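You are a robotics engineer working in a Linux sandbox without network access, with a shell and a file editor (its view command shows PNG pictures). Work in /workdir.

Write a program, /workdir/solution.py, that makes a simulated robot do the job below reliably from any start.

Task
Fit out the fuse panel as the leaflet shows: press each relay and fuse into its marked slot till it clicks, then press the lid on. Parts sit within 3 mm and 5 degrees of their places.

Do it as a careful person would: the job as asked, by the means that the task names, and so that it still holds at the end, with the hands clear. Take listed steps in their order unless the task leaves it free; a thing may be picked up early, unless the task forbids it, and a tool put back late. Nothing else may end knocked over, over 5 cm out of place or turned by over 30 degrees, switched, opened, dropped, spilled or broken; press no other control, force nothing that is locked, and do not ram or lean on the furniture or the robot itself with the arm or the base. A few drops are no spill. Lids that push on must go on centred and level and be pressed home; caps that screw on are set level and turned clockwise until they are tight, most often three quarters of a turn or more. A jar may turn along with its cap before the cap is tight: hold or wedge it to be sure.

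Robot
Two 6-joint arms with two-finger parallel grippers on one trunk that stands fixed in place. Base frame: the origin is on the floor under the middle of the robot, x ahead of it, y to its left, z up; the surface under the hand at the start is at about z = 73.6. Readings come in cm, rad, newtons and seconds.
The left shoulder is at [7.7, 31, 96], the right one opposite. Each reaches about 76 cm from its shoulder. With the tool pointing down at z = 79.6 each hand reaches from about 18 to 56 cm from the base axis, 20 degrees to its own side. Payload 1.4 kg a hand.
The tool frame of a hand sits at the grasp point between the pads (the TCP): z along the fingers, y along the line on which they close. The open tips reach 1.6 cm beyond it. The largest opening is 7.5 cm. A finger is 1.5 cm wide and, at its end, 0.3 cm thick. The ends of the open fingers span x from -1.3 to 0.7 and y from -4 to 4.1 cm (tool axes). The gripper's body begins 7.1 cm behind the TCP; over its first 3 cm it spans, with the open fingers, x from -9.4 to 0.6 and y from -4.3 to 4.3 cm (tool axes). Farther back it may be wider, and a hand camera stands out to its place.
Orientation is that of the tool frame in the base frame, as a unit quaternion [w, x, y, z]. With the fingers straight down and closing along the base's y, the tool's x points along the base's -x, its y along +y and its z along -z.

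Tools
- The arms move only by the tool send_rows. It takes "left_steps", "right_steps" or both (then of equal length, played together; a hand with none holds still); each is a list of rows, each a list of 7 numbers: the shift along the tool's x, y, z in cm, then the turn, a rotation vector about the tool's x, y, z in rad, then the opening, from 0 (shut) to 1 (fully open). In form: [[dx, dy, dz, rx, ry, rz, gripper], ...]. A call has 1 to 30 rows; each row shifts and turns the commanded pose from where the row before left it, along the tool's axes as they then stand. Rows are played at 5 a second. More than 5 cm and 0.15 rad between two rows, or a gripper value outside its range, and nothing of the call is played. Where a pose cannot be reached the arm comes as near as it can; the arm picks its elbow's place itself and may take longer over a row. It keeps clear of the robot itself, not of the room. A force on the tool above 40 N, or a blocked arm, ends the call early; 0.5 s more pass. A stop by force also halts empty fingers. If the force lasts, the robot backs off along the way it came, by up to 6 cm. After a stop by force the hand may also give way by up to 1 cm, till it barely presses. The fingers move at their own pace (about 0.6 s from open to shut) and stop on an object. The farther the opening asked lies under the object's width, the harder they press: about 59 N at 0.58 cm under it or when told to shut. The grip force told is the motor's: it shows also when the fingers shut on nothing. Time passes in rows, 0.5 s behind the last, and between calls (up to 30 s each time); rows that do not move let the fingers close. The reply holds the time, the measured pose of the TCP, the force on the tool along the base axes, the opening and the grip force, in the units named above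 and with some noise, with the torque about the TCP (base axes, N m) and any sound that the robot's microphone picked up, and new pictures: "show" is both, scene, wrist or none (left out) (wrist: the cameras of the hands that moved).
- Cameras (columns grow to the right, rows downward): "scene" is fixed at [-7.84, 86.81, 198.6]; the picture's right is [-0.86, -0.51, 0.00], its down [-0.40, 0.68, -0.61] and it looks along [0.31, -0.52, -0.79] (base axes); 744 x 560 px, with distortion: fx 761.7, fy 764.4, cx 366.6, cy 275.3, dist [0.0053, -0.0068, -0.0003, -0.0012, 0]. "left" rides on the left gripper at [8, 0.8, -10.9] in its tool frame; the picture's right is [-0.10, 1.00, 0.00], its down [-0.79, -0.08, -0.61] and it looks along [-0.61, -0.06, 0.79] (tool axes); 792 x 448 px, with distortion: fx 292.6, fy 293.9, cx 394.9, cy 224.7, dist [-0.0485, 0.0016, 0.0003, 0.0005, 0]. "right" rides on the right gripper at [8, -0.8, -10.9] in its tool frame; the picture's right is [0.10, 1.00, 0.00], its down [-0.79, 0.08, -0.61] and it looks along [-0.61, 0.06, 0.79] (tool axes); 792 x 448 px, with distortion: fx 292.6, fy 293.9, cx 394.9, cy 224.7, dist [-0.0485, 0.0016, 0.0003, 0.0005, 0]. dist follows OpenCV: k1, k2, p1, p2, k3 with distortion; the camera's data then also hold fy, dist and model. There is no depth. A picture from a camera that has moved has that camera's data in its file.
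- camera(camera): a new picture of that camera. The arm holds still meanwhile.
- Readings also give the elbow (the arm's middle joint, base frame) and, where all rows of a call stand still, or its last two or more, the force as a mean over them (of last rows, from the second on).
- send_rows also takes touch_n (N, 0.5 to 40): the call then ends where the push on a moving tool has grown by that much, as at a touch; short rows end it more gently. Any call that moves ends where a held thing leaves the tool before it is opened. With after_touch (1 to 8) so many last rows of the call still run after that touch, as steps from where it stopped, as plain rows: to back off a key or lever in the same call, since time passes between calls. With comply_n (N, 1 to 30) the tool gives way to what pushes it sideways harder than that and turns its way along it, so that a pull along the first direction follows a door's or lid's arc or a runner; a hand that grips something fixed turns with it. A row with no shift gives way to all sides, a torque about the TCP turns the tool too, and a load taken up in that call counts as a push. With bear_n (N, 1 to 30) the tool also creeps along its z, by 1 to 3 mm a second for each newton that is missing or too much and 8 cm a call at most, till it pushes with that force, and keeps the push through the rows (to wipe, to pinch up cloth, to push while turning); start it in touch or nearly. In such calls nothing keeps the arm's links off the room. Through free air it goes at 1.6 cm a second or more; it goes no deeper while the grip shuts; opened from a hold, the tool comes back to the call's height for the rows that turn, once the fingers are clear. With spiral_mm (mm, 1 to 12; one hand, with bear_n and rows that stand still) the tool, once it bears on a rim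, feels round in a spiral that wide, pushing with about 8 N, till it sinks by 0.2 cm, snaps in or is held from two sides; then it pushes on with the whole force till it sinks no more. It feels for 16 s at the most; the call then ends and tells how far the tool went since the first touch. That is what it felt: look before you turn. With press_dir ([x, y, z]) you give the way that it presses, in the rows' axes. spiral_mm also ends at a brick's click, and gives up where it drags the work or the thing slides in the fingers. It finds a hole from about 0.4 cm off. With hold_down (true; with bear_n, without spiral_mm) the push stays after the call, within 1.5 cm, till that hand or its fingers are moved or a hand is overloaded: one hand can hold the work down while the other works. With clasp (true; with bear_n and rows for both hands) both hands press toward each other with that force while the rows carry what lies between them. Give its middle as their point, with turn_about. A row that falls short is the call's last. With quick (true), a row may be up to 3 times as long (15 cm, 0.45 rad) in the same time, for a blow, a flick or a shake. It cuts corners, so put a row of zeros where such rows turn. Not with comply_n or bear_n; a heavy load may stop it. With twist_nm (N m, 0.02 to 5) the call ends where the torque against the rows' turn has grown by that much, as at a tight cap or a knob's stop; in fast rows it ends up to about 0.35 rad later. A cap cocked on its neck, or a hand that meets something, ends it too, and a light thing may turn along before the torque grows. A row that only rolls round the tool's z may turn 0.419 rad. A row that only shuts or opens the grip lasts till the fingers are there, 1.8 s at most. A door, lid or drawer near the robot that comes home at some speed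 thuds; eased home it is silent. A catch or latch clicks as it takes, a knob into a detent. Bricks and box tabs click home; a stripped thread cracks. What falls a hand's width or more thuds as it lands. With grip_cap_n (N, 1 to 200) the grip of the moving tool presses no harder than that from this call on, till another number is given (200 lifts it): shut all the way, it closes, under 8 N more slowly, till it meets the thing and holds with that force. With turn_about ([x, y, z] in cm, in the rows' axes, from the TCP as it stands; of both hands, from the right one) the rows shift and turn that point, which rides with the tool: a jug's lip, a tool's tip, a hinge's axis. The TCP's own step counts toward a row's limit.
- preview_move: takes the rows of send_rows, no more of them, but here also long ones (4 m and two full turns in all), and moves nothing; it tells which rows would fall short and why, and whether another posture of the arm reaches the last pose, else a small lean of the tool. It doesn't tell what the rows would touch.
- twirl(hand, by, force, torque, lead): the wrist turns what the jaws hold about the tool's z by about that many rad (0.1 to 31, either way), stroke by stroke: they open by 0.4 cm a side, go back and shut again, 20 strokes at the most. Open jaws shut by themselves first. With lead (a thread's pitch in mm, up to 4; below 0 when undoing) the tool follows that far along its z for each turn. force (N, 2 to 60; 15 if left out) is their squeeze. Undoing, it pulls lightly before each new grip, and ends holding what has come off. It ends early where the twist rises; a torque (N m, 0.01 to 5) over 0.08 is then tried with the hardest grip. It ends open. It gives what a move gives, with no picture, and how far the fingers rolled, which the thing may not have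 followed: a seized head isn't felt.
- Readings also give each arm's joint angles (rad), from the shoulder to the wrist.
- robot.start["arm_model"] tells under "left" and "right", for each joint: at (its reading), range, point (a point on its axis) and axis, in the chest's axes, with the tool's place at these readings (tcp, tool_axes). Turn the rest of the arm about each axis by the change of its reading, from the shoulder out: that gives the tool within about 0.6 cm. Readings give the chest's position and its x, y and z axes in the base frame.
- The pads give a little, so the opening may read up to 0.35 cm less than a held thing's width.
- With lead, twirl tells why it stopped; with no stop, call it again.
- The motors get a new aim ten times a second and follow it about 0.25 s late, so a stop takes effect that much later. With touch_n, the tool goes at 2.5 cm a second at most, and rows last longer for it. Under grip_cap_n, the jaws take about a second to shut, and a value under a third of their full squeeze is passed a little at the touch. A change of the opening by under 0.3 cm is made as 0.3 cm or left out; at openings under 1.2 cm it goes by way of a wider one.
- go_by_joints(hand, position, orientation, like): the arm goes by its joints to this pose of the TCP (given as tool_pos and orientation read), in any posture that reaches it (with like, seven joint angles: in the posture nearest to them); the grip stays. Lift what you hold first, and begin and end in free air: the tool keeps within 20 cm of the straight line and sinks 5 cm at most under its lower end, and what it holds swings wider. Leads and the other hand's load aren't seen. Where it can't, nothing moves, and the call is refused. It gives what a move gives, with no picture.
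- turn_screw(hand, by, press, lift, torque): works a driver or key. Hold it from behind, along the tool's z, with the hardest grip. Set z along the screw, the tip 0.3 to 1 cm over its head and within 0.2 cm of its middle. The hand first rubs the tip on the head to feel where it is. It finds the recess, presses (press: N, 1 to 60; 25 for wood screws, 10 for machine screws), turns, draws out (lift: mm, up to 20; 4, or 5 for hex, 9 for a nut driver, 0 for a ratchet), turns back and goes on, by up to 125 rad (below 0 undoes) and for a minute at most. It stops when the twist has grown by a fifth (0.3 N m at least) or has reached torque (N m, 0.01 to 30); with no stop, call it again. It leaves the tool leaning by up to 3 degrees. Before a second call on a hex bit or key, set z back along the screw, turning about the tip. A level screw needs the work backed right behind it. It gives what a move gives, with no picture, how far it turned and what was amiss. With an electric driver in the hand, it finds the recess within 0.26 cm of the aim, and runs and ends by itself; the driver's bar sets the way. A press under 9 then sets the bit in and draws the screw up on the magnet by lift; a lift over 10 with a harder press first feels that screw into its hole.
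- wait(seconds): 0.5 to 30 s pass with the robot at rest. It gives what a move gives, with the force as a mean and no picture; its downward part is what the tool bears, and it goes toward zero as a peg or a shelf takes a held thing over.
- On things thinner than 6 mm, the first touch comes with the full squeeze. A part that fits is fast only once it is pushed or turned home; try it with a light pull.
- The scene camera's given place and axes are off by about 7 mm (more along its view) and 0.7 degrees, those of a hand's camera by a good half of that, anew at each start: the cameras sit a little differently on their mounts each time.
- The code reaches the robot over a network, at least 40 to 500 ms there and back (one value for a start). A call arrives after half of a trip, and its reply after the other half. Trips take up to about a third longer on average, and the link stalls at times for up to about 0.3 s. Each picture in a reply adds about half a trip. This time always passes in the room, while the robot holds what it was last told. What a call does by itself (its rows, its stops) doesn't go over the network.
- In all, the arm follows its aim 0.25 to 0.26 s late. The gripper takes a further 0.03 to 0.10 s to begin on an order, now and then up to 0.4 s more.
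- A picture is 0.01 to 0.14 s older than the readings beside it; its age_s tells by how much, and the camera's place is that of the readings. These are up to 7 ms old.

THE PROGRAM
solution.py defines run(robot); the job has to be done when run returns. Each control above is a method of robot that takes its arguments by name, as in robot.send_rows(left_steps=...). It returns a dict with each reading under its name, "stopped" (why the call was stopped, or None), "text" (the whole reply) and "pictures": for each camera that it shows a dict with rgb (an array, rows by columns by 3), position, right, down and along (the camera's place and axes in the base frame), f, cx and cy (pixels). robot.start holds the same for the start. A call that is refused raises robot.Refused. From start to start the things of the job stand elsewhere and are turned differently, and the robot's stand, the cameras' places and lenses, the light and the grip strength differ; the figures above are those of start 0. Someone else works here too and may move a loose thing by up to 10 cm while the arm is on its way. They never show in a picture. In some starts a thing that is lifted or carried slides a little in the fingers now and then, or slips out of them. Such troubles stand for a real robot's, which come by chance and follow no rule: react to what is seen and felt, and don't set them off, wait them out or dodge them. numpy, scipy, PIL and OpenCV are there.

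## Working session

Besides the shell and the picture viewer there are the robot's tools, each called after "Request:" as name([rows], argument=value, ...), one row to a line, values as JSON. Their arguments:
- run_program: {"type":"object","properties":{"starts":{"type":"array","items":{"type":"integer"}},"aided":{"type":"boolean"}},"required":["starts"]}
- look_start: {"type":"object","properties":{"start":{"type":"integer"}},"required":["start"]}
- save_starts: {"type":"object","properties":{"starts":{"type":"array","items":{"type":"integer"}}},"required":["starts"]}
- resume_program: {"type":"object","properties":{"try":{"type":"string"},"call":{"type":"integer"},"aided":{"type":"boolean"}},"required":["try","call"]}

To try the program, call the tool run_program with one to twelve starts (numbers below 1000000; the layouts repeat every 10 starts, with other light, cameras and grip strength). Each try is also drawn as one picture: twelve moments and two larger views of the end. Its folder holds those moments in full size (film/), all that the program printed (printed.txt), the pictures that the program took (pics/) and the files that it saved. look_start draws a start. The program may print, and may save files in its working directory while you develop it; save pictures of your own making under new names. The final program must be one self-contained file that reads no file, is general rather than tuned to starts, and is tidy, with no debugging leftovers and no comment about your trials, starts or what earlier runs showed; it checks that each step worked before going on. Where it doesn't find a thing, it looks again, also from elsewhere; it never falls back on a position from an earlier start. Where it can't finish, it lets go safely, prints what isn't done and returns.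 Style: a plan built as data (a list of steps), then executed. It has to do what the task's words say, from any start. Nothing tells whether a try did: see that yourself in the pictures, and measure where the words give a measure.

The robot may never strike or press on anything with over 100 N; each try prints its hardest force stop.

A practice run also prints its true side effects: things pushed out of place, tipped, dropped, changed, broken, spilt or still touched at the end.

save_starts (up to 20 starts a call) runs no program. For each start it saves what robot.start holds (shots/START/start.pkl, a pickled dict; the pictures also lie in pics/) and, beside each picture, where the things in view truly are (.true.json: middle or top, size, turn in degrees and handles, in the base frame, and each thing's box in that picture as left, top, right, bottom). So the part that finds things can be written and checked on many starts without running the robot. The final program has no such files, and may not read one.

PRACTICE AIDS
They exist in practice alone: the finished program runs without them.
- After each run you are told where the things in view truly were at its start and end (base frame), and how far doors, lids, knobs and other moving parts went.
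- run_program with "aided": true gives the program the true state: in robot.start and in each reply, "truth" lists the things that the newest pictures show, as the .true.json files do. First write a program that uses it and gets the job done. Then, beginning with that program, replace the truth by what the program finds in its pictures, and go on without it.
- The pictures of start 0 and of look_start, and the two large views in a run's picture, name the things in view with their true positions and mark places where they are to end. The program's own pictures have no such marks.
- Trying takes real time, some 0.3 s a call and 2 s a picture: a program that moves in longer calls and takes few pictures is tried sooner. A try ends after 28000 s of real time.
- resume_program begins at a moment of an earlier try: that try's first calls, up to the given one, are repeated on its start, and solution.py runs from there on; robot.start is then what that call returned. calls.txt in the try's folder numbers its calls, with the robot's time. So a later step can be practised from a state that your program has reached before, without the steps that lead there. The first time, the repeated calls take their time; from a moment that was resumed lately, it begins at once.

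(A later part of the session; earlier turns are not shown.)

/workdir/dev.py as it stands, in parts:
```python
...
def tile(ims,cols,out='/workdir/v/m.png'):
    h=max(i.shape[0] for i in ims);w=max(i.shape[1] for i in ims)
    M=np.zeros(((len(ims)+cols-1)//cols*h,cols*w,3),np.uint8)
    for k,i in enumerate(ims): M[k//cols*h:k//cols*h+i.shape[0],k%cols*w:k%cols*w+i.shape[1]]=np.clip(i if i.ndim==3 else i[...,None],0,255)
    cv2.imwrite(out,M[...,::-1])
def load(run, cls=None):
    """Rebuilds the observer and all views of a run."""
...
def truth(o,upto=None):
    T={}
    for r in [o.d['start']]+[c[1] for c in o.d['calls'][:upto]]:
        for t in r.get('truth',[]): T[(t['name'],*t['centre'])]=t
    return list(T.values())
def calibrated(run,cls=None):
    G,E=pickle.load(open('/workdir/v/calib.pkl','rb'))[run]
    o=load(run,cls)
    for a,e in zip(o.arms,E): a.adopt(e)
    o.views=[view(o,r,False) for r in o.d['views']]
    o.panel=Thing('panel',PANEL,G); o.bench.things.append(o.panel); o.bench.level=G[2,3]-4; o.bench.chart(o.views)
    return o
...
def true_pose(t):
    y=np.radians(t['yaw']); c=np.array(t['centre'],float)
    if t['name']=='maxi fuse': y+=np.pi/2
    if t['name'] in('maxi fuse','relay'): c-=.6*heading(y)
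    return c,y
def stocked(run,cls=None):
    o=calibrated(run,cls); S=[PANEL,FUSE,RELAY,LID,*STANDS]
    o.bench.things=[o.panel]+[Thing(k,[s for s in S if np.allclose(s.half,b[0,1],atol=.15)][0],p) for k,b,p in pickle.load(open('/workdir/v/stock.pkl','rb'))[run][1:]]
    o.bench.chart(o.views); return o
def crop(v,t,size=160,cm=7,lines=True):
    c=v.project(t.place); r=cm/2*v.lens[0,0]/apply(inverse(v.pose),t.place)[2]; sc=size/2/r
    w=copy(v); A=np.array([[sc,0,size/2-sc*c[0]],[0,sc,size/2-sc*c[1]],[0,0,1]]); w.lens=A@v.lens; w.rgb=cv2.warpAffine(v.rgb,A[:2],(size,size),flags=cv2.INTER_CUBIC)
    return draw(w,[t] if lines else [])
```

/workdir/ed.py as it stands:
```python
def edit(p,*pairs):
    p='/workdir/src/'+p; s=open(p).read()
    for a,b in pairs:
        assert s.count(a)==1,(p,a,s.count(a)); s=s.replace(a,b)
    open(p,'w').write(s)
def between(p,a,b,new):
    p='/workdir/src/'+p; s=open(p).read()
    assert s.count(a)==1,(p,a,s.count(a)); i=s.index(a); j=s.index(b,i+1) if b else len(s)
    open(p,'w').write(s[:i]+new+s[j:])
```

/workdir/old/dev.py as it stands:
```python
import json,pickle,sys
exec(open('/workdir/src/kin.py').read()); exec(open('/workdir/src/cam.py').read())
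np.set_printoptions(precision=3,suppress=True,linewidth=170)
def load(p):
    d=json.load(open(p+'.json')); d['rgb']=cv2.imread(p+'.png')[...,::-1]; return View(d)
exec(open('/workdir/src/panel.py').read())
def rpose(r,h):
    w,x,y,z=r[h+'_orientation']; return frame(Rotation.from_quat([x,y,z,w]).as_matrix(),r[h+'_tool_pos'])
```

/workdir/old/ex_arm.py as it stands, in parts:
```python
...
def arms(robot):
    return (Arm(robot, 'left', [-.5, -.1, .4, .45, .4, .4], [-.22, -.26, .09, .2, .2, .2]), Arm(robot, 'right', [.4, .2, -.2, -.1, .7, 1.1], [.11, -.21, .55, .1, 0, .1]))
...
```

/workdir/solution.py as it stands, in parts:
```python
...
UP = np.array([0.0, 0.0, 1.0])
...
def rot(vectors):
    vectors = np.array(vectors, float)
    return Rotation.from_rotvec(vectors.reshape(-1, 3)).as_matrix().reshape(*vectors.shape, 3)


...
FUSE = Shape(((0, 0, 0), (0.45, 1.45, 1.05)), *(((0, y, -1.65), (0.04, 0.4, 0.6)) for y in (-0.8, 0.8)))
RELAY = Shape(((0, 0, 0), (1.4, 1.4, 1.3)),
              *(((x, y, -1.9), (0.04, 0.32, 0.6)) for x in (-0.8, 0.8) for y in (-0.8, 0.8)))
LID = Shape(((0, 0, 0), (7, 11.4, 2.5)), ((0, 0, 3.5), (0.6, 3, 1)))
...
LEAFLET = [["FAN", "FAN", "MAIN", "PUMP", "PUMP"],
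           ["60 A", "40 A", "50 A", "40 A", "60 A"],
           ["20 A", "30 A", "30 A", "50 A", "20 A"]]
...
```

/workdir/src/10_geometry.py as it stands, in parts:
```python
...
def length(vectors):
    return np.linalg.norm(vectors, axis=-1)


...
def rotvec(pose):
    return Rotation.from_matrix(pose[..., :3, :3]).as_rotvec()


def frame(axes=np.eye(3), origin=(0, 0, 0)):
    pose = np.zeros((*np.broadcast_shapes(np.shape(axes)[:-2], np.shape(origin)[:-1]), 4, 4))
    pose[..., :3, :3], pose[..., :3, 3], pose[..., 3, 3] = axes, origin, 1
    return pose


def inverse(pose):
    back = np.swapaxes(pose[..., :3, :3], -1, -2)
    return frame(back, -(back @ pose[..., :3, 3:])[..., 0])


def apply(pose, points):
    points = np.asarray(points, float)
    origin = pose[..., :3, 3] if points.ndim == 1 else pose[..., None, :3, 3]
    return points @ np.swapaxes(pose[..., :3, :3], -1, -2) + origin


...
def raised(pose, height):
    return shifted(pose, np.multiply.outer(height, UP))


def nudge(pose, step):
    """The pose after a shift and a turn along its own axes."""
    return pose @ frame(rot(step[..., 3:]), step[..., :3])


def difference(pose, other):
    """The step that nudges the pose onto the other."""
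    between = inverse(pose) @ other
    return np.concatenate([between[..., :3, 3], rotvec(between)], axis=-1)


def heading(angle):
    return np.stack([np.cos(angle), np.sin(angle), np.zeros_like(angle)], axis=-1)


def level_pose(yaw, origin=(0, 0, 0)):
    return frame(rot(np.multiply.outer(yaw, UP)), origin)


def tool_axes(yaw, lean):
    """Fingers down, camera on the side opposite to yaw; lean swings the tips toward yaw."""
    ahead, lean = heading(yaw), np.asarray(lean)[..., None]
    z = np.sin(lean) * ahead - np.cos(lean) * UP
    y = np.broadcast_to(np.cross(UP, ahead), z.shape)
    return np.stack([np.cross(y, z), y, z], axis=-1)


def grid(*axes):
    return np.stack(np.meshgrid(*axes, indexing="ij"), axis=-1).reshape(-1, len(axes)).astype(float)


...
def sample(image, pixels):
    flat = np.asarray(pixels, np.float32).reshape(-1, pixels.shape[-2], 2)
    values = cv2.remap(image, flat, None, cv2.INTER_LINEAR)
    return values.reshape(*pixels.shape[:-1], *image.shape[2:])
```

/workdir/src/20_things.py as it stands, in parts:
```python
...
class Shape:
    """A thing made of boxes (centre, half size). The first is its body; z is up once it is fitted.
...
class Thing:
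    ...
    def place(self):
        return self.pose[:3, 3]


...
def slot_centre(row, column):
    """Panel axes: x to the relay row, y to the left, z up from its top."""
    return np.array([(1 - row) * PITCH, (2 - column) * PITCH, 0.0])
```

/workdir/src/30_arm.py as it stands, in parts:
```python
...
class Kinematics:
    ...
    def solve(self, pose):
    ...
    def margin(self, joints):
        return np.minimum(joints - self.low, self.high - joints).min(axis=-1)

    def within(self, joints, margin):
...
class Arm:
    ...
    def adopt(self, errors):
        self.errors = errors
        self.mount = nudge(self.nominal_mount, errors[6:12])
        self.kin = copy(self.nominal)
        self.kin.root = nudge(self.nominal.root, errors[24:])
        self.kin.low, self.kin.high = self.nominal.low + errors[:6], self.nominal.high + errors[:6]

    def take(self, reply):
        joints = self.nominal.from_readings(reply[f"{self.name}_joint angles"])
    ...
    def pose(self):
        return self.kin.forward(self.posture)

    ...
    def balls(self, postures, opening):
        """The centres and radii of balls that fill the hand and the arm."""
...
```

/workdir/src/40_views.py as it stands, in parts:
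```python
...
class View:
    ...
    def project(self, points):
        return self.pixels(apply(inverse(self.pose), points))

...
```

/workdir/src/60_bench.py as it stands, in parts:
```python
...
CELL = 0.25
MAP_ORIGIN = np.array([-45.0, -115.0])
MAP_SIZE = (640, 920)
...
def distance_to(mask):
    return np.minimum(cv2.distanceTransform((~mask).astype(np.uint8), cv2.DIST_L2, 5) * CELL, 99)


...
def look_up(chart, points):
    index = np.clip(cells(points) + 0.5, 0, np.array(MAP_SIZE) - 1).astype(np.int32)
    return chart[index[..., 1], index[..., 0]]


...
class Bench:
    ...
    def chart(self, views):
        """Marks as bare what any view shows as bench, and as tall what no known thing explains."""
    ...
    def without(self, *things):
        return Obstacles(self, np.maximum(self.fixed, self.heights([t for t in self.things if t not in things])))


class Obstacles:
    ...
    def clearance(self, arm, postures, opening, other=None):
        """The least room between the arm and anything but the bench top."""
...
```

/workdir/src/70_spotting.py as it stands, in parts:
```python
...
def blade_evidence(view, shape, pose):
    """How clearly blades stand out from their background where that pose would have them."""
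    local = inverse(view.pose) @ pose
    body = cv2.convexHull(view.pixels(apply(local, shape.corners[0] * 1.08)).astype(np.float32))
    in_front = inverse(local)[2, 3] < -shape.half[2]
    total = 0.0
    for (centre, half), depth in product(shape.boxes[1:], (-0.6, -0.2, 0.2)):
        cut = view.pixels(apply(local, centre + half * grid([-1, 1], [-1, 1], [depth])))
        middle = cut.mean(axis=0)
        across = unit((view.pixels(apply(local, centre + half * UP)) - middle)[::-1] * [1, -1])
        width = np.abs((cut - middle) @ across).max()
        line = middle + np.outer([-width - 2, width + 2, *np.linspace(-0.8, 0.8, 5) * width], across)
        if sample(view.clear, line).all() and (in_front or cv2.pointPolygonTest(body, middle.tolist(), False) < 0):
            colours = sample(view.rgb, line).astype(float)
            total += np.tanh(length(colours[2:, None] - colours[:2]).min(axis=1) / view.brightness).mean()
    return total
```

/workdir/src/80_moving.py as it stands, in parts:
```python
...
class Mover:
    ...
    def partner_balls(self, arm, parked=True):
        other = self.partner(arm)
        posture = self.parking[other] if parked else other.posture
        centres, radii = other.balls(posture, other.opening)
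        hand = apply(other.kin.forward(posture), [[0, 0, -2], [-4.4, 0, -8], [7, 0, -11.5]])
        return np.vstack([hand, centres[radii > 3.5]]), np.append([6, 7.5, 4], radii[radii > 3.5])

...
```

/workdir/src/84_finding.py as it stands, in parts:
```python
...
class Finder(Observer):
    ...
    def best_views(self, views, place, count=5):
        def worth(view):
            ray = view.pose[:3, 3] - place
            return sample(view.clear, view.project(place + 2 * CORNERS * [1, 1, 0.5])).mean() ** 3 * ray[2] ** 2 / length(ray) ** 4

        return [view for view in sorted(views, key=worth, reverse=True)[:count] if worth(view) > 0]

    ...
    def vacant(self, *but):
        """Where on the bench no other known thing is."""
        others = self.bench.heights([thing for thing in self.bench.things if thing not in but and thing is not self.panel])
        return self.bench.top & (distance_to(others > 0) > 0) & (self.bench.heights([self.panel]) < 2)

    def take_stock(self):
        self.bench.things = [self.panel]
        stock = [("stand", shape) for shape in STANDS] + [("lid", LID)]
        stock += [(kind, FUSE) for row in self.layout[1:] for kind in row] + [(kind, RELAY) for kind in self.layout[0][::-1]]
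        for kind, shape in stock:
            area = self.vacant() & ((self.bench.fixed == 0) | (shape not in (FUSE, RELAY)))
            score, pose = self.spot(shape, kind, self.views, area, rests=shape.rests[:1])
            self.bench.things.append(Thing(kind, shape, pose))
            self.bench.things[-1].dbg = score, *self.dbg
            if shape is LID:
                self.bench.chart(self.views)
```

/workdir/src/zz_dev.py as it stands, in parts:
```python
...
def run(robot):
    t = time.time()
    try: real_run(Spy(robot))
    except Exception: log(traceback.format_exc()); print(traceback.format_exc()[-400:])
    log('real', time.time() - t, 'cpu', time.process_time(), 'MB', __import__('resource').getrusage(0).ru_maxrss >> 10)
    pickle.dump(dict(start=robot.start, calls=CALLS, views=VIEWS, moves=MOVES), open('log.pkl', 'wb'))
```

View /workdir/v/m.png

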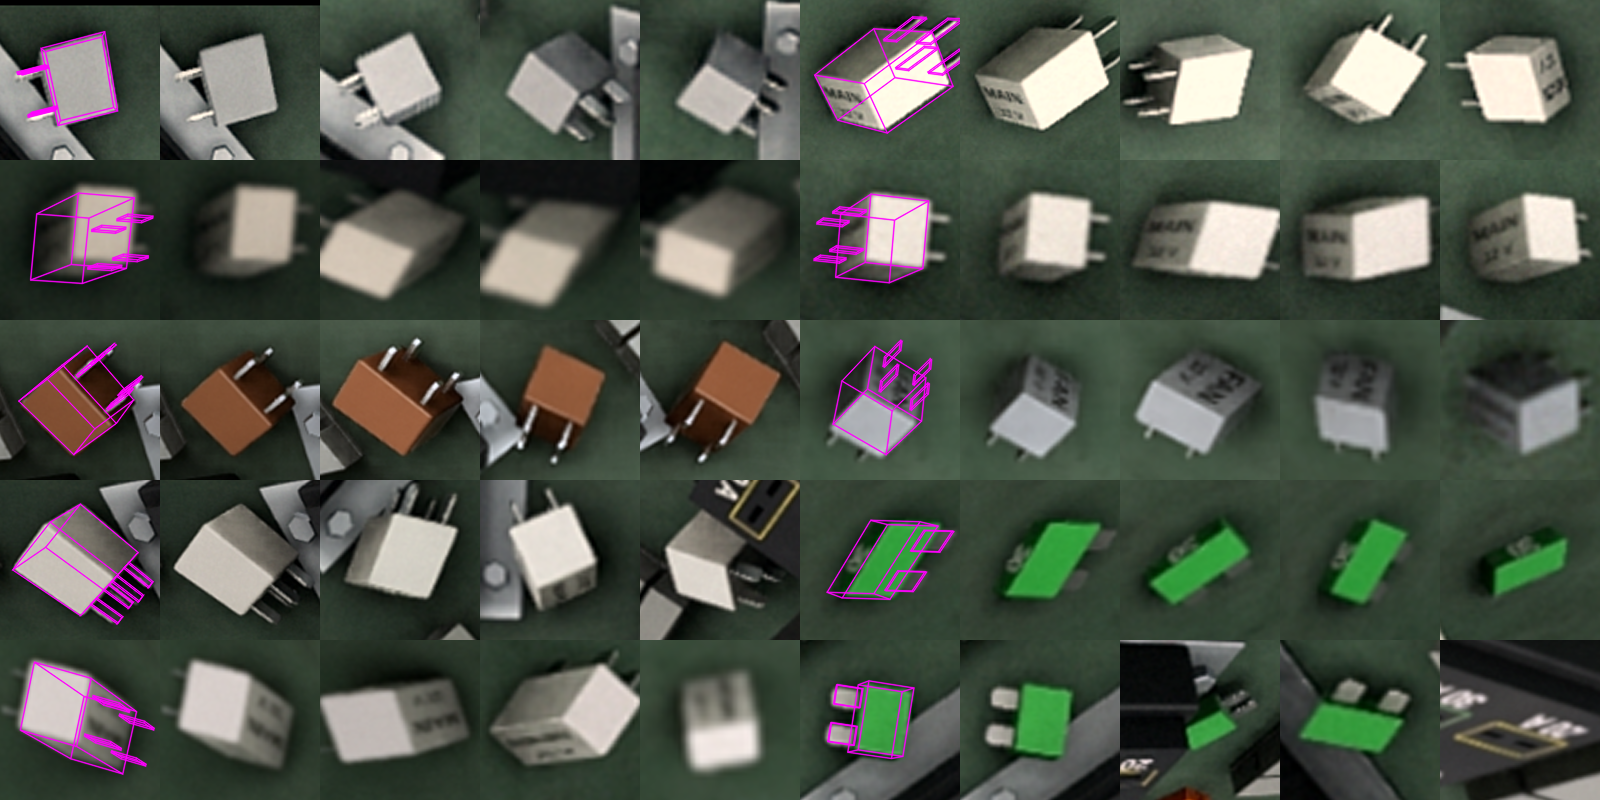

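```bash
cd /workdir && python3 - <<'E'
from ed import *
edit('70_spotting.py',("""    in_front = inverse(local)[2, 3] < -shape.half[2]
    total = 0.0
""","    contrasts = []\n"),("(in_front or cv2.pointPolygonTest(body, middle.tolist(), False) < 0):","cv2.pointPolygonTest(body, middle.tolist(), False) < 0:"),
("""            total += np.tanh(length(colours[2:, None] - colours[:2]).min(axis=1) / view.brightness).mean()
    return total""","""            contrasts.append(np.tanh(length(length(colours[2:, None] - colours[:2]).min(axis=1)) / view.brightness / 3))
    return sum(contrasts) / (len(contrasts) + 3)"""))
edit('84_finding.py',("return self.bench.top & (distance_to(others > 0) > 0)","return (self.bench.inland > 0) & (others == 0)"),
("""                self.bench.chart(self.views)
""","""                self.bench.chart(self.views)
        pale = [thing for thing in self.bench.things if thing.kind in ("FAN", "MAIN")]
        for thing, kind in zip(sorted(pale, key=self.whiteness), sorted(thing.kind for thing in pale)):
            thing.kind = kind

    def whiteness(self, thing):
        top = thing.place + grid([-0.6, 0, 0.6], [-0.6, 0, 0.6], [1.4])
        colours = [np.median(sample(view.rgb, view.project(top)), axis=0) / view.brightness
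                   for view in self.best_views(self.views, thing.place)]
        return np.median([green * ((red + 0.1) / (blue + 0.1)) ** 4 for red, green, blue in colours])
"""))
E
cat > t3.py <<'E'
from dev import *
from multiprocessing import Pool
cv2.setNumThreads(1)
def f(run):
    o=calibrated(run,Finder); t=time.time(); o.take_stock(); out=[f'{run} {time.time()-t:.1f}s']
    T=[t for t in truth(o) if t['name'] in('relay','maxi fuse')]; P=[true_pose(t) for t in T]; D=[]
    th=o.bench.things[4:]; Z=np.array([t.place[0]+1j*t.place[1] for t in th]); W=np.array([c[0]+1j*c[1] for c,y in P]); a,b=1,0
    for _ in range(4):
        K=np.abs((a*Z+b)[:,None]-W).argmin(1); a,b=np.polyfit(Z,W[K],1,w=1/(.2+np.abs(a*Z+b-W[K])))
    for t,k,z in zip(th,K,Z):
        d=-t.pose[:2,2]; e=np.degrees(np.arctan2(d[1],d[0])+np.angle(a)-P[k][1]); e=(e+180)%360-180; m=abs(a*z+b-W[k])
        ev=np.sort(t.dbg[1])[::-1]; D.append([m,abs(e)])
        if m>.4 or abs(e)>4 or t.dbg[0]<.5 or ev[0]<1.8*ev[1]: out.append(f"   {t.kind} {t.place[:2]} {m:.2f} {e:.1f} tilt {T[k].get('tilt')} sc {t.dbg[0]:.2f} ev {t.dbg[1]}")
    out[0]+=f' {np.median(D,0)} scale {abs(a):.3f} white {np.sort([o.whiteness(t) for t in th[-3:]])} lid {o.bench.things[3].dbg[0]:.2f}'
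    print('\n'.join(out),flush=True)
    return run,[(t.kind,t.shape.boxes,t.pose) for t in o.bench.things]
with Pool(2) as p: pickle.dump(dict(p.map(f,sys.argv[1:] or list(pickle.load(open('v/calib.pkl','rb'))))),open('v/stock.pkl','wb'))
E
python3 t3.py; cat > t1.py <<'E'
from dev import *
ims=[]
for run in ('011_start2','011_start1','011_start4','011_start5','010_start0','011_start3'):
    o=stocked(run,Finder); t=o.bench.things[3]
    V=o.best_views(o.views,t.place)
    ims+=[crop(V[0],t,260,32)]+[crop(v,t,260,32,lines=False) for v in V[:2]]
tile([255*(i/255)**.7 for i in ims],6)
E
python3 t1.py
```

```text
011_start12 15.0s [0.04 0.34] scale 1.001 white [1.93 2.08 3.  ] lid 0.54
   FAN [ 62.83 -15.77] 1.34 149.1 tilt 96 sc 0.80 ev [1.51 0.24 0.16 0.04]
010_start0 16.0s [0.03 0.33] scale 1.002 white [1.72 1.74 2.32] lid 0.52
011_start2 12.5s [0.06 0.33] scale 1.001 white [2.54 2.67 3.78] lid 0.60
   FAN [ 47.91 -15.74] 1.39 150.1 tilt 96 sc 0.76 ev [2.4  0.58 0.23 0.13]
011_start1 17.0s [0.05 0.37] scale 1.002 white [2.44 2.48 4.54] lid 0.71
   40 A [ 83.18 -34.62] 0.06 -179.1 tilt 90 sc 0.70 ev [0.18 0.24]
   MAIN [  9.06 -54.16] 0.24 0.1 tilt 90 sc 0.66 ev [0.04 0.54 0.36 0.16]
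011_start3 18.1s [0.08 0.3 ] scale 1.001 white [1.68 2.   3.38] lid 0.62
011_start5 15.8s [0.05 0.41] scale 1.001 white [1.74 1.79 2.5 ] lid 0.61
   PUMP [ 43.09 -19.81] 1.27 -153.4 tilt 96 sc 0.88 ev [0.18 0.96 0.08 0.08]
   FAN [ 47.85 -55.5 ] 0.01 -1.6 tilt 90 sc 0.80 ev [0.24 0.1  0.17 0.24]
011_start4 17.8s [0.05 0.46] scale 1.001 white [2.28 2.32 4.26] lid 0.49
   MAIN [43.44 43.71] 1.14 104.1 tilt 92 sc 0.71 ev [0.54 0.18 0.13 1.88]
011_start6 16.4s [0.04 0.32] scale 1.001 white [2.83 2.86 3.94] lid 0.65
011_start7 16.5s [0.04 0.19] scale 1.001 white [2.14 2.24 3.31] lid 0.63
011_start8 16.0s [0.09 0.52] scale 1.002 white [1.8  2.12 4.1 ] lid 0.58
   20 A [80.09  7.39] 0.12 -0.3 tilt 90 sc 0.46 ev [0.18 1.5 ]
```

View /workdir/v/m.png

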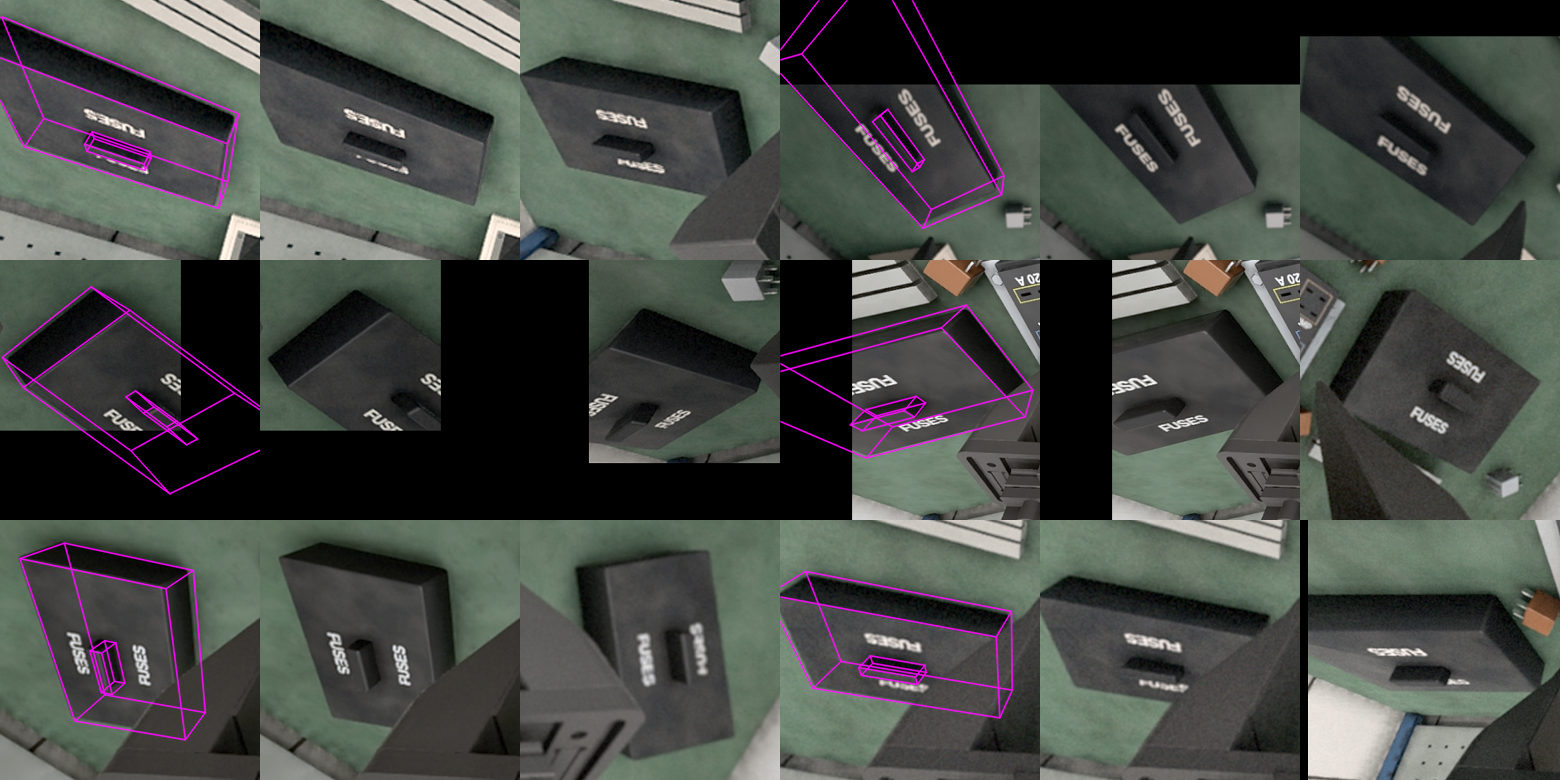

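```bash
cd /workdir && python3 - <<'E'
from ed import *
edit('30_arm.py',("        return np.minimum(joints - self.low, self.high - joints).min(axis=-1)\n",
"""        stretch = 0.6 * (joints[..., 2] ** 2 - self.low[2] ** 2)
        return np.minimum(np.minimum(joints - self.low, self.high - joints).min(axis=-1), stretch)
"""),("        self.kin.low, self.kin.high = self.nominal.low + errors[:6], self.nominal.high + errors[:6]\n",
"""        self.kin.low, self.kin.high = self.nominal.low + errors[:6], self.nominal.high + errors[:6]
        self.kin.low[2] = max(self.kin.low[2], self.nominal.low[2])
"""))
E
cat > src/86_planning.py <<'E'
# ---------------------------------------------------------------- planning

HOVER = 5.0
FINGER_ROOM = 1.4
TIP_CORNERS = np.array([[0.7, 0, 1.6], [-0.8, 0, 1.6]])
HALF_TURNS = level_pose(np.array([0, np.pi]))


def grasps(shape):
    """The tool poses, in the thing's frame, by which it may be held."""
    pitches = np.radians([12, 24, 34, 43, 53, 65, 78, 90, 102, 115, 127, 137])
    yaws = np.arange(0, 4, 1 if shape is RELAY else 2) * np.pi / 2
    yaw, pitch = grid(yaws, [*-pitches, 0, *pitches]).T
    axes = tool_axes(yaw, pitch)
    if shape is FUSE:
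        tips = heading(yaw) * (np.sign(pitch) * (0.4 - 0.75 * np.abs(np.cos(pitch))))[:, None]
        return frame(axes, tips - axes @ TIP_CORNERS.mean(axis=0))
    return frame(axes, shape.boxes[1, 0] - 1.4 * axes[..., 2] if shape is LID else -axes[..., 2])


def grip_width(shape):
    return 2 * shape.boxes[1 if shape is LID else 0, 1, 1]


def rest_of(thing):
    """The rest that is nearest to how the thing lies."""
    up, rests = thing.pose[2, :3], thing.shape.rests
    return np.argmax(np.abs(rests[:, 2, :2] @ up[:2]) + rests[:, 2, 2] * up[2])


@dataclass
class Move:
    """The arm takes the thing by that tool pose in its frame, and brings it to the goal pose."""

    cost: float
    action: str = ""
    thing: Thing = None
    arm: Arm = None
    grasp: np.ndarray = None
    goal: np.ndarray = None


class Planner(Finder):
    """Chooses how to take a thing, and where to put it down on its way."""

    def __init__(self, robot):
        super().__init__(robot)
        self.failed = {arm: [] for arm in self.arms}

    def effort(self, tools, obstacles, opening, hover=HOVER):
        """How awkward the tool poses are for each arm (last axis); infinite where they cannot be taken."""
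        costs = np.full((len(tools), 2), np.inf)
        for side, arm in enumerate(self.arms):
            postures = arm.kin.solve(raised(tools[:, None], np.array([0, hover])))
            margins, other = arm.kin.margin(postures).min(axis=1), self.partner_balls(arm)
            reached = np.flatnonzero(margins > 0.05)
            for first in range(0, len(reached), 500):
                some = reached[first:first + 500]
                centres, radii = arm.balls(postures[some, 0], opening)
                above = (centres[..., 2] - radii - 0.5 * (radii > 1.5)).min(axis=1) > self.bench.level - 0.1
                room = obstacles.clearance(arm, postures[some], opening, other).min(axis=1)
                cost = 0.08 / margins[some] + 0.3 / np.maximum(room + 0.25, 0.01)
                cost += sum(2 * np.exp(-length(postures[some, 0] - bad) ** 2 / 0.05) for bad in self.failed[arm])
                costs[some, side] = np.where(above & (room > -0.1), cost, np.inf)
        return costs

    def grasp_effort(self, shape, poses, obstacles, room=FINGER_ROOM):
        """The effort for each pose of the thing, each grasp and each arm."""
        holds = grasps(shape)
        up = poses[:, None, 2:3, :3] @ holds[:, :3, :3]
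        pose, grasp = np.nonzero((np.abs(up[..., 0, 1]) < 0.1) & (up[..., 0, 2] < -0.4) & (up[..., 0, 0] < 0.7))
        costs = np.full((len(poses), len(holds), 2), np.inf, np.float32)
        costs[pose, grasp] = self.effort(poses[pose] @ holds[grasp], obstacles, grip_width(shape) + room)
        return costs

    def free_spots(self, thing, obstacles, count=22):
        """Places with room to spare, spread over the reach of the arms."""
        radius = length(thing.shape.points).max()
        spots = grid(np.arange(-10, 62, 2), np.arange(-86, 86, 2), [self.bench.level])
        reach = np.min([length((spots - arm.kin.base)[:, :2]) for arm in self.arms], axis=0)
        room = np.minimum(look_up(obstacles.flat, spots)[:, 0], look_up(self.bench.inland, spots) - 4) - radius
        spots, room = (values[(room > 2) & (reach < 54)] for values in (spots, room))
        chosen, apart = [], np.full(len(spots), 99.0)
        for _ in range(min(count, len(spots))):
            chosen.append(np.argmax(apart * np.minimum(room, 6)))
            apart = np.minimum(apart, length(spots - spots[chosen[-1]]))
        return spots[chosen]

    def may_be_tilted(self, thing, obstacles):
        points = apply(thing.pose, thing.shape.points)
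        return look_up(obstacles.flat, points)[:, 0].min() < 0.3 or points[:, 2].min() > self.bench.level + 0.5

    def plan_carry(self, thing, seat, direct=True):
        """The first move on the easiest way to the seat, over any number of regrasps."""
        shape, obstacles = thing.shape, self.bench.without(thing)
        taking = self.grasp_effort(shape, thing.pose[None], obstacles)[0]
        if np.isinf(taking.min()):
            return Move(np.inf)
        seats = seat @ HALF_TURNS
        fitting = 2 * self.grasp_effort(shape, seats, obstacles, 0.3)
        tilted = self.may_be_tilted(thing, obstacles)
        totals = [taking + fitting + (np.inf if tilted or not direct else 0)]
        stops = seats[:0]
        if totals[0].min() > 2.5:
            spots = self.free_spots(thing, obstacles)
            spot, turn, rest = grid(range(len(spots)), range(16), range(len(shape.rests))).astype(int).T
            stops = level_pose((turn + spot / len(spots)) * np.pi / 8, spots[spot]) @ shape.rests[rest]
            handling = self.grasp_effort(shape, stops, obstacles)
            detour = 1.5 + 0.004 * (length(spots - thing.place) + length(spots - seat[:3, 3]))[spot]
            to_go = fitting.min(axis=0)
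            for _ in range(4):
                by_stop = handling + ((handling + to_go).min(axis=(1, 2)) + detour)[:, None, None]
                to_go = np.minimum(to_go, by_stop.min(axis=0, initial=np.inf))
            by_stop[tilted & (rest != rest_of(thing))] = np.inf
            totals.append(taking + by_stop)
        totals = np.concatenate(totals)
        goal, grasp, side = np.unravel_index(totals.argmin(), totals.shape)
        return Move(totals.min(), "fit" if goal < 2 else "carry", thing, self.arms[side], grasps(shape)[grasp],
                    np.concatenate([seats, stops])[goal])

    def way_home(self, thing, obstacles):
        """A chart of how far the thing has to be dragged, round the others, to be within easy reach."""
        points = MAP_ORIGIN + 2 * CELL * np.stack(np.meshgrid(*(np.arange(size // 2) for size in MAP_SIZE)), axis=-1)
        reach = np.min([length(points - arm.kin.base[:2]) for arm in self.arms], axis=0)
        room, inland = obstacles.flat[::2, ::2, 0], self.bench.inland[::2, ::2]
        toll = (0.5 + 1.5 * (room < 2) + 6 * (room < 1.2) + 9 * (inland == 0) + np.clip(reach - 66, 0, 9) / 6).astype(np.float32)
        way = np.where((reach < 50) & (room > 4) & (inland > 12), 0, 999).astype(np.float32)
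        for step in range(120):
            kernel = cv2.getStructuringElement(cv2.MORPH_CROSS if step % 2 else cv2.MORPH_RECT, (3, 3))
            way = np.minimum(way, cv2.erode(way, kernel) + toll * (1 if step % 2 else 1.4))
        return cv2.resize(way, MAP_SIZE)

    def plan_drag(self, thing):
        """A push of the fingertips on the thing's top that slides it toward where it can be grasped."""
        obstacles = self.bench.without(thing)
        yaws = np.arange(0, 2 * np.pi, 0.13)
        yaw, lean, roll = np.vstack([grid(yaws, np.arange(-0.6, 0.9, 0.1), [0]),
                                     grid(yaws, np.arange(0.5, 1.35, 0.1), [-1.9, -1.2, -0.6, 0.6, 1.2, 1.9])]).T
        axes = tool_axes(yaw, lean) @ rot(np.outer(roll, UP))
        tips = np.swapaxes(axes @ TIP_CORNERS.T, 1, 2)
        lowest = np.average(tips, axis=1, weights=np.broadcast_to(np.exp(-10 * tips[..., 2:]), tips.shape))
        top = np.append(thing.place[:2], apply(thing.pose, thing.shape.corners[0])[:, 2].max())
        tools = frame(axes, top - lowest + 0.3 * np.abs(axes[:, 2, 1:2]) * UP)
        starting = self.effort(tools, obstacles, 0.9, 3) + 0.3 * (roll != 0)[:, None]
        options = np.argwhere(np.isfinite(starting))
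        if not len(options):
            return Move(np.inf)
        options = options[np.argsort(starting[tuple(options.T)] + self.random.uniform(0, 1, len(options)))[:40]]

        distance, direction, turn = grid([1, 2.5, 4.5, 7, 10, 14], np.arange(24) * np.pi / 12, [0, -0.45, 0.45, -0.9, 0.9]).T
        shares = np.linspace(0, 1, 12)[:, None]
        slides = level_pose(shares * turn, top + (shares * distance)[..., None] * heading(direction)) @ frame(origin=-top)
        swept = apply(slides @ thing.pose, thing.shape.points)
        room = np.minimum(look_up(obstacles.flat[..., 0], swept), look_up(self.bench.inland, swept))
        crowding = np.maximum(0.5 - room, 0).mean(axis=-1)
        free = crowding.max(axis=0) <= crowding[0] + 0.02
        slides, distance, turn = slides[-1, free], distance[free], turn[free]
        ends, way = slides @ thing.pose, self.way_home(thing, obstacles)
        gain = look_up(way, thing.place) - look_up(way, ends[:, :3, 3])
        after = self.grasp_effort(thing.shape, ends, obstacles).min(axis=(1, 2))
        after = np.minimum(2 * after, np.where(gain > 1, 8, np.inf)) - 0.1 * np.minimum(gain, 30) + 0.03 * distance + np.abs(turn)
        best = Move(np.inf)
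        for tool, side in options:
            usable = np.flatnonzero(np.isfinite(after) & ((turn == 0) | (roll[tool] == 0)))
            usable = usable[np.argsort(after[usable])[:60]]
            costs = 5 + starting[tool, side] + after[usable] + self.effort(slides[usable] @ tools[tool], obstacles, 0.9, 3)[:, side]
            halfway = nudge(tools[tool], difference(tools[tool], slides[usable] @ tools[tool]) / 2) if len(usable) else slides[:0]
            costs[np.isinf(self.effort(halfway, obstacles, 0.9, 0)[:, side])] = np.inf
            if costs.min(initial=np.inf) < best.cost:
                best = Move(costs.min(), "drag", thing, self.arms[side], inverse(thing.pose) @ tools[tool], ends[usable[costs.argmin()]])
        return best
E
cat > t4.py <<'E'
from dev import *
from multiprocessing import Pool
cv2.setNumThreads(1)
def lean(T): return round(np.degrees(np.arctan2(-T[2,0],-T[2,2])))
def f(run):
    o=stocked(run,Planner); t0=time.time(); out=[]
    parts=o.bench.things[4:]
    def seat(r,c): return o.panel.pose@frame(origin=slot_centre(r,c)+UP*(1.3 if r==0 else 1.05))
    def do(m):
        s=f'{m.action[0]}{m.arm.name[0]}({lean(m.thing.pose@m.grasp)},{lean(m.goal@m.grasp)}|{m.cost:.1f})'
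        if m.action=='fit' and abs(m.grasp[1,1])<.5: s+='X'
        if m.action=='drag': s+=f'[{min(length((m.thing.place-a.kin.base)[:2]) for a in o.arms):.0f} d{length(m.goal[:3,3]-m.thing.place):.0f} t{length(rotvec(m.goal@inverse(m.thing.pose))):.1f} r{abs((m.goal@m.grasp)[2,1]):.1f}]'
        m.thing.pose=m.goal; return s
    full=Thing('full',Shape(((0,0,1),(6,10.5,1.6))),o.panel.pose)
    for _ in range(25):
        o.bench.things.append(full)
        hard=[p for p in parts if np.isinf(o.grasp_effort(p.shape,p.pose[None],o.bench.without(p)).min())]
        o.bench.things.remove(full)
        hard.sort(key=lambda p:min(length((p.place-a.kin.base)[:2]) for a in o.arms))
        for p in hard:
            m=o.plan_carry(p,seat(0 if p.shape is RELAY else 1,2),False)
            if np.isinf(m.cost): m=o.plan_drag(p)
            if np.isfinite(m.cost): out.append(f'{parts.index(p)}:'+do(m)); break
        else: break
    out.append(f'\n  LEFT {[(round(min(length((p.place-a.kin.base)[:2]) for a in o.arms)),p.place[:2].round()) for p in hard]}\n ')
    for r,c in [*np.ndindex(3,5),(3,0)]:
        S=seat(r,c) if r<3 else raised(o.panel.pose,1.3)
        for _ in range(6):
            m=min([o.plan_carry(p,S) for p in o.bench.things if p.kind==(LEAFLET[r][c] if r<3 else 'lid') and not p.fitted],key=lambda m:m.cost)
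            if np.isinf(m.cost): out.append('FAIL'); break
            out.append(do(m))
            if m.action=='fit': m.thing.fitted=True; break
        out.append(';')
    print(run,f'{time.time()-t0:.0f}s',__import__('resource').getrusage(0).ru_maxrss >> 10,' '.join(out),flush=True)
with Pool(2) as p: p.map(f,sys.argv[1:] or list(pickle.load(open('v/calib.pkl','rb'))),1)
E
python3 t4.py
```

```text
010_start0 12s 208 8:dl(34,34|5.3)[53 d10 t0.0 r0.0] 3:dr(17,17|6.7)[63 d14 t0.0 r0.6] 
  LEFT []
  cr(47,-43|3.4) fl(34,34|1.2) ; cr(25,25|3.9) fl(-37,53|1.7)X ; cl(0,0|3.6) fl(-37,53|1.7)X ; fr(-25,65|1.8)X ; cr(-12,-12|3.9) fr(-25,65|1.8)X ; cl(0,0|3.3) fl(-37,53|1.2) ; cl(25,25|3.6) fl(-37,53|1.2) ; fl(-25,65|2.0) ; cr(37,37|3.7) fr(-37,53|1.2) ; fl(-25,65|1.6) ; cl(25,25|3.3) fl(-37,53|1.3) ; cl(0,0|3.2) fl(-37,53|1.2) ; cl(37,37|3.4) fr(-37,53|1.2) ; fl(-25,65|2.1) ; cl(25,25|3.8) fl(-37,53|1.2) ; fr(65,65|0.8) ;
011_start1 15s 203 1:dr(40,40|5.3)[61 d14 t0.0 r0.0] 4:dr(25,25|13.6)[70 d4 t0.0 r0.7] 4:dr(46,46|14.0)[67 d1 t0.0 r0.4] 4:dr(40,40|14.1)[66 d2 t0.0 r0.4] 4:dr(40,40|13.9)[64 d2 t0.0 r0.4] 4:dr(34,34|8.1)[61 d7 t0.4 r0.0] 4:cr(25,25|3.9) 
  LEFT [(77, array([ 83., -35.])), (79, array([81., -5.])), (87, array([90., -5.]))]
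  cr(12,12|5.4) cr(-37,53|3.3) fr(43,43|1.3)X ; cr(12,12|5.3) cr(-37,53|3.3) fr(43,43|1.2)X ; fr(-37,53|1.6)X ; fr(-25,65|1.4)X ; cr(0,0|3.6) fr(-37,53|1.3)X ; fr(-37,53|1.2) ; fr(-37,53|1.4) ; cr(12,12|3.3) fr(-37,53|1.2) ; FAIL ; cl(47,47|3.6) fr(-37,53|1.2) ; fr(47,-43|1.7) ; fr(-37,53|1.2) ; FAIL ; FAIL ; cr(47,47|3.4) fr(-37,53|1.3) ; fr(34,34|0.7) ;
011_start2 15s 203 3:dl(34,34|5.5)[57 d10 t0.0 r0.0] 2:dl(40,40|6.3)[57 d10 t0.5 r0.0] 7:dl(40,40|6.8)[62 d14 t0.4 r0.0] 4:dr(46,46|7.2)[65 d10 t0.5 r0.0] 8:dl(25,25|5.5)[66 d14 t0.0 r0.7] 
  LEFT []
  cr(-12,-12|4.0) fl(47,-43|2.0)X ; cr(37,37|5.2) fl(-37,53|2.3)X ; fr(-25,65|1.4)X ; fr(47,-43|3.4)X ; cr(-37,53|3.7) fr(43,43|1.3) ; cr(37,37|3.2) fl(-37,53|1.3) ; cl(37,37|3.6) fr(-37,53|1.2) ; cl(37,37|3.4) fl(-37,53|1.1) ; cl(12,12|4.5) fl(-37,53|1.1) ; cr(37,37|3.7) fr(-37,53|1.1) ; fl(-25,65|1.6) ; cl(25,25|3.3) fl(-37,53|1.2) ; cl(37,37|3.4) fr(-37,53|1.2) ; cl(37,37|3.6) fr(-37,53|1.3) ; cl(0,0|3.2) fl(-37,53|1.1) ; fr(53,53|0.7) ;
011_start12 24s 208 1:dl(46,46|9.0)[66 d5 t0.9 r0.0] 2:dl(29,29|13.9)[72 d2 t0.0 r0.8] 2:dl(25,25|14.1)[70 d1 t0.0 r0.7] 2:dl(46,46|14.2)[69 d2 t0.0 r0.4] 2:dl(46,46|13.2)[67 d14 t0.0 r0.4] 2:dl(46,46|13.7)[67 d7 t0.0 r0.4] 2:dl(25,25|5.9)[68 d14 t0.0 r0.7] 3:dl(25,25|13.1)[72 d14 t0.0 r0.7] 3:dl(25,25|13.5)[69 d10 t0.0 r0.7] 3:dl(52,52|5.2)[68 d14 t0.0 r0.5] 
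  LEFT [(76, array([79., 10.])), (79, array([82., -8.])), (81, array([87., 29.]))]
  cr(47,-43|5.8) fl(53,53|3.6) ; cr(37,37|8.7) cl(47,-43|5.9) cl(53,-37|3.7) fl(-25,65|1.7) ; cr(-37,53|7.0) cr(53,-37|5.0) fr(-25,65|3.1) ; cr(47,-43|5.8) cr(53,-37|3.6) fr(-25,65|1.6) ; cl(47,-43|5.1) fr(53,53|2.6) ; cl(37,37|3.4) fl(-25,65|1.4) ; cl(37,37|3.6) fl(-25,65|1.4) ; cl(47,47|4.0) fr(-25,65|1.4) ; cl(47,47|4.2) fr(-25,65|1.3) ; FAIL ; cr(47,47|3.0) fl(-37,53|1.1) ; cl(37,37|3.4) fl(-25,65|1.3) ; FAIL ; FAIL ; cl(37,37|3.2) fr(-37,53|1.1) ; FAIL ;
011_start3 21s 210 14:dr(17,17|5.7)[17 d14 t0.0 r0.6] 6:dl(17,17|5.4)[44 d10 t0.0 r0.0] 4:dl(34,34|5.2)[53 d10 t0.0 r0.0] 7:dl(40,40|6.2)[61 d10 t0.5 r0.0] 8:dr(14,14|6.8)[61 d10 t0.0 r0.5] 1:dl(25,25|5.4)[66 d14 t0.0 r0.7] 9:dl(17,17|5.5)[66 d14 t0.0 r0.6] 
  LEFT []
  cr(-37,53|3.7) fl(53,53|1.3) ; cr(25,25|5.8) cr(-37,53|3.3) fr(43,43|1.2) ; cr(-25,-25|3.5) fr(-37,53|1.3)X ; cr(-12,-12|5.0) fr(47,-43|3.1)X ; cr(12,12|5.6) cr(-37,53|3.2) fr(12,12|1.2)X ; cl(12,12|3.2) fl(-37,53|1.2) ; cl(37,37|3.3) fr(-37,53|1.2) ; fl(-37,53|1.3) ; cl(47,47|3.3) fr(-37,53|1.2) ; cl(47,47|3.4) fr(-37,53|1.3) ; fl(-37,53|1.3) ; cl(12,12|3.0) fl(-37,53|1.1) ; cl(37,37|3.5) fl(-37,53|1.2) ; cr(37,37|3.7) fr(-37,53|1.3) ; cl(37,37|3.6) fr(-37,53|1.4) ; fr(34,34|0.7) ;
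011_start4 15s 208 3:dl(-11,-11|5.4)[20 d10 t0.0 r0.0] 5:dl(0,0|5.8)[23 d10 t0.0 r0.0] 13:dl(25,25|6.6)[67 d14 t0.0 r0.7] 
  LEFT [(17, array([12., 46.]))]
  cl(0,0|4.2) fl(47,-43|1.6)X ; cl(47,47|5.0) fl(-37,53|2.2)X ; cl(47,-43|3.6) fl(12,12|1.1) ; cl(12,12|5.1) cl(-37,53|3.1) fl(24,24|1.1) ; cl(0,0|5.1) cl(-37,53|3.0) fl(24,24|1.1) ; FAIL ; fl(-37,53|2.7) ; fl(-37,53|1.7) ; fl(-25,65|2.6) ; fl(-25,65|2.2) ; FAIL ; FAIL ; cl(47,47|4.0) fl(-37,53|1.7) ; fl(-25,65|2.4) ; cl(-12,-12|3.4) fl(-37,53|1.3) ; FAIL ;
011_start5 16s 211 11:cr(37,37|5.5) 7:dl(40,40|8.1)[62 d5 t0.4 r0.0] 
  LEFT []
  cl(25,25|3.8) fl(-37,53|1.6)X ; cr(47,-43|3.9) fr(53,53|1.3) ; cr(-25,-25|5.5) cr(-37,53|3.5) fr(43,43|1.2) ; cl(47,-43|3.6) fr(34,34|1.2) ; cr(25,25|5.7) cr(-37,53|3.3) fr(34,34|1.2) ; fl(-37,53|1.3) ; cr(12,12|3.1) fr(-37,53|1.2) ; fl(-25,65|1.9) ; cl(47,47|4.7) fr(-37,53|1.2) ; cl(25,25|3.4) fr(-37,53|1.2) ; fl(-25,65|1.5) ; cl(37,37|3.6) fr(-37,53|1.2) ; cl(47,47|4.1) fr(-37,53|1.2) ; cl(37,37|3.7) fl(-37,53|1.2) ; cl(37,37|3.6) fr(-37,53|1.2) ; fr(43,43|0.7) ;
011_start6 20s 212 5:dr(34,34|5.5)[49 d10 t0.0 r0.0] 7:cr(25,25|3.8) 3:dr(14,14|13.0)[63 d14 t0.0 r0.5] 3:dr(29,29|5.4)[57 d14 t0.0 r0.0] 4:dl(25,25|7.3)[70 d14 t0.0 r0.7] 
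  LEFT []
  cr(12,12|5.6) cl(47,-43|3.3) fr(34,34|1.2) ; cr(12,12|5.4) cr(-37,53|3.4) fr(34,34|1.2) ; cr(0,0|3.3) fr(-37,53|1.3)X ; fr(47,-43|2.9)X ; cr(0,0|3.9) fr(47,-43|1.7)X ; fr(-37,53|1.7) ; fr(-25,65|1.7) ; fl(-25,65|2.1) ; cr(25,25|3.6) fr(-37,53|1.2) ; cl(37,37|4.5) fr(-37,53|1.3) ; cl(25,25|3.1) fl(-37,53|1.2) ; fr(-37,53|1.3) ; cl(37,37|3.8) fr(-37,53|1.3) ; cl(25,25|3.3) fr(-37,53|1.4) ; cr(37,37|3.8) fr(-37,53|1.4) ; FAIL ;
011_start7 13s 211 
  LEFT []
  cr(47,-43|3.3) fl(43,43|1.2)X ; cr(12,12|3.6) fl(-37,53|1.5)X ; cr(12,12|4.3) fl(-37,53|1.8)X ; cl(47,-43|4.9) fl(43,43|1.5) ; cr(25,25|5.3) cr(-37,53|3.2) fr(53,53|1.2) ; fr(-25,65|1.7) ; fl(-25,65|1.7) ; cl(25,25|3.3) fr(-37,53|1.1) ; cl(25,25|3.3) fr(-37,53|1.1) ; cl(25,25|3.2) fr(-37,53|1.2) ; fl(-25,65|1.4) ; cl(12,12|3.2) fl(-37,53|1.2) ; cl(25,25|3.3) fr(-37,53|1.2) ; cl(25,25|4.7) fr(-37,53|1.2) ; cl(25,25|3.2) fr(-37,53|1.2) ; fr(53,53|0.8) ;
011_start8 20s 212 13:cr(37,37|10.6) 7:dl(46,46|4.7)[62 d14 t0.0 r0.0] 3:dl(25,25|9.9)[71 d4 t0.0 r0.7] 
  LEFT [(77, array([83., 30.])), (77, array([80.,  7.])), (81, array([86., 23.])), (82, array([86., 16.]))]
  FAIL ; cl(-37,53|8.4) cl(53,-37|6.5) fl(-25,65|4.5) ; cr(47,-43|7.6) cr(53,-37|5.2) fr(-25,65|3.1) ; cr(47,-43|5.8) cr(53,-37|3.7) fr(-25,65|1.6) ; cr(47,-43|4.6) fr(53,53|2.4) ; cl(37,37|3.3) fl(-25,65|1.3) ; cr(37,37|3.4) fl(-25,65|1.5) ; FAIL ; cl(47,47|5.4) fr(-25,65|1.3) ; FAIL ; fl(-37,53|1.2) ; cl(37,37|3.2) fl(-25,65|1.3) ; cr(47,47|3.5) fl(-37,53|1.4) ; FAIL ; FAIL ; FAIL ;
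```

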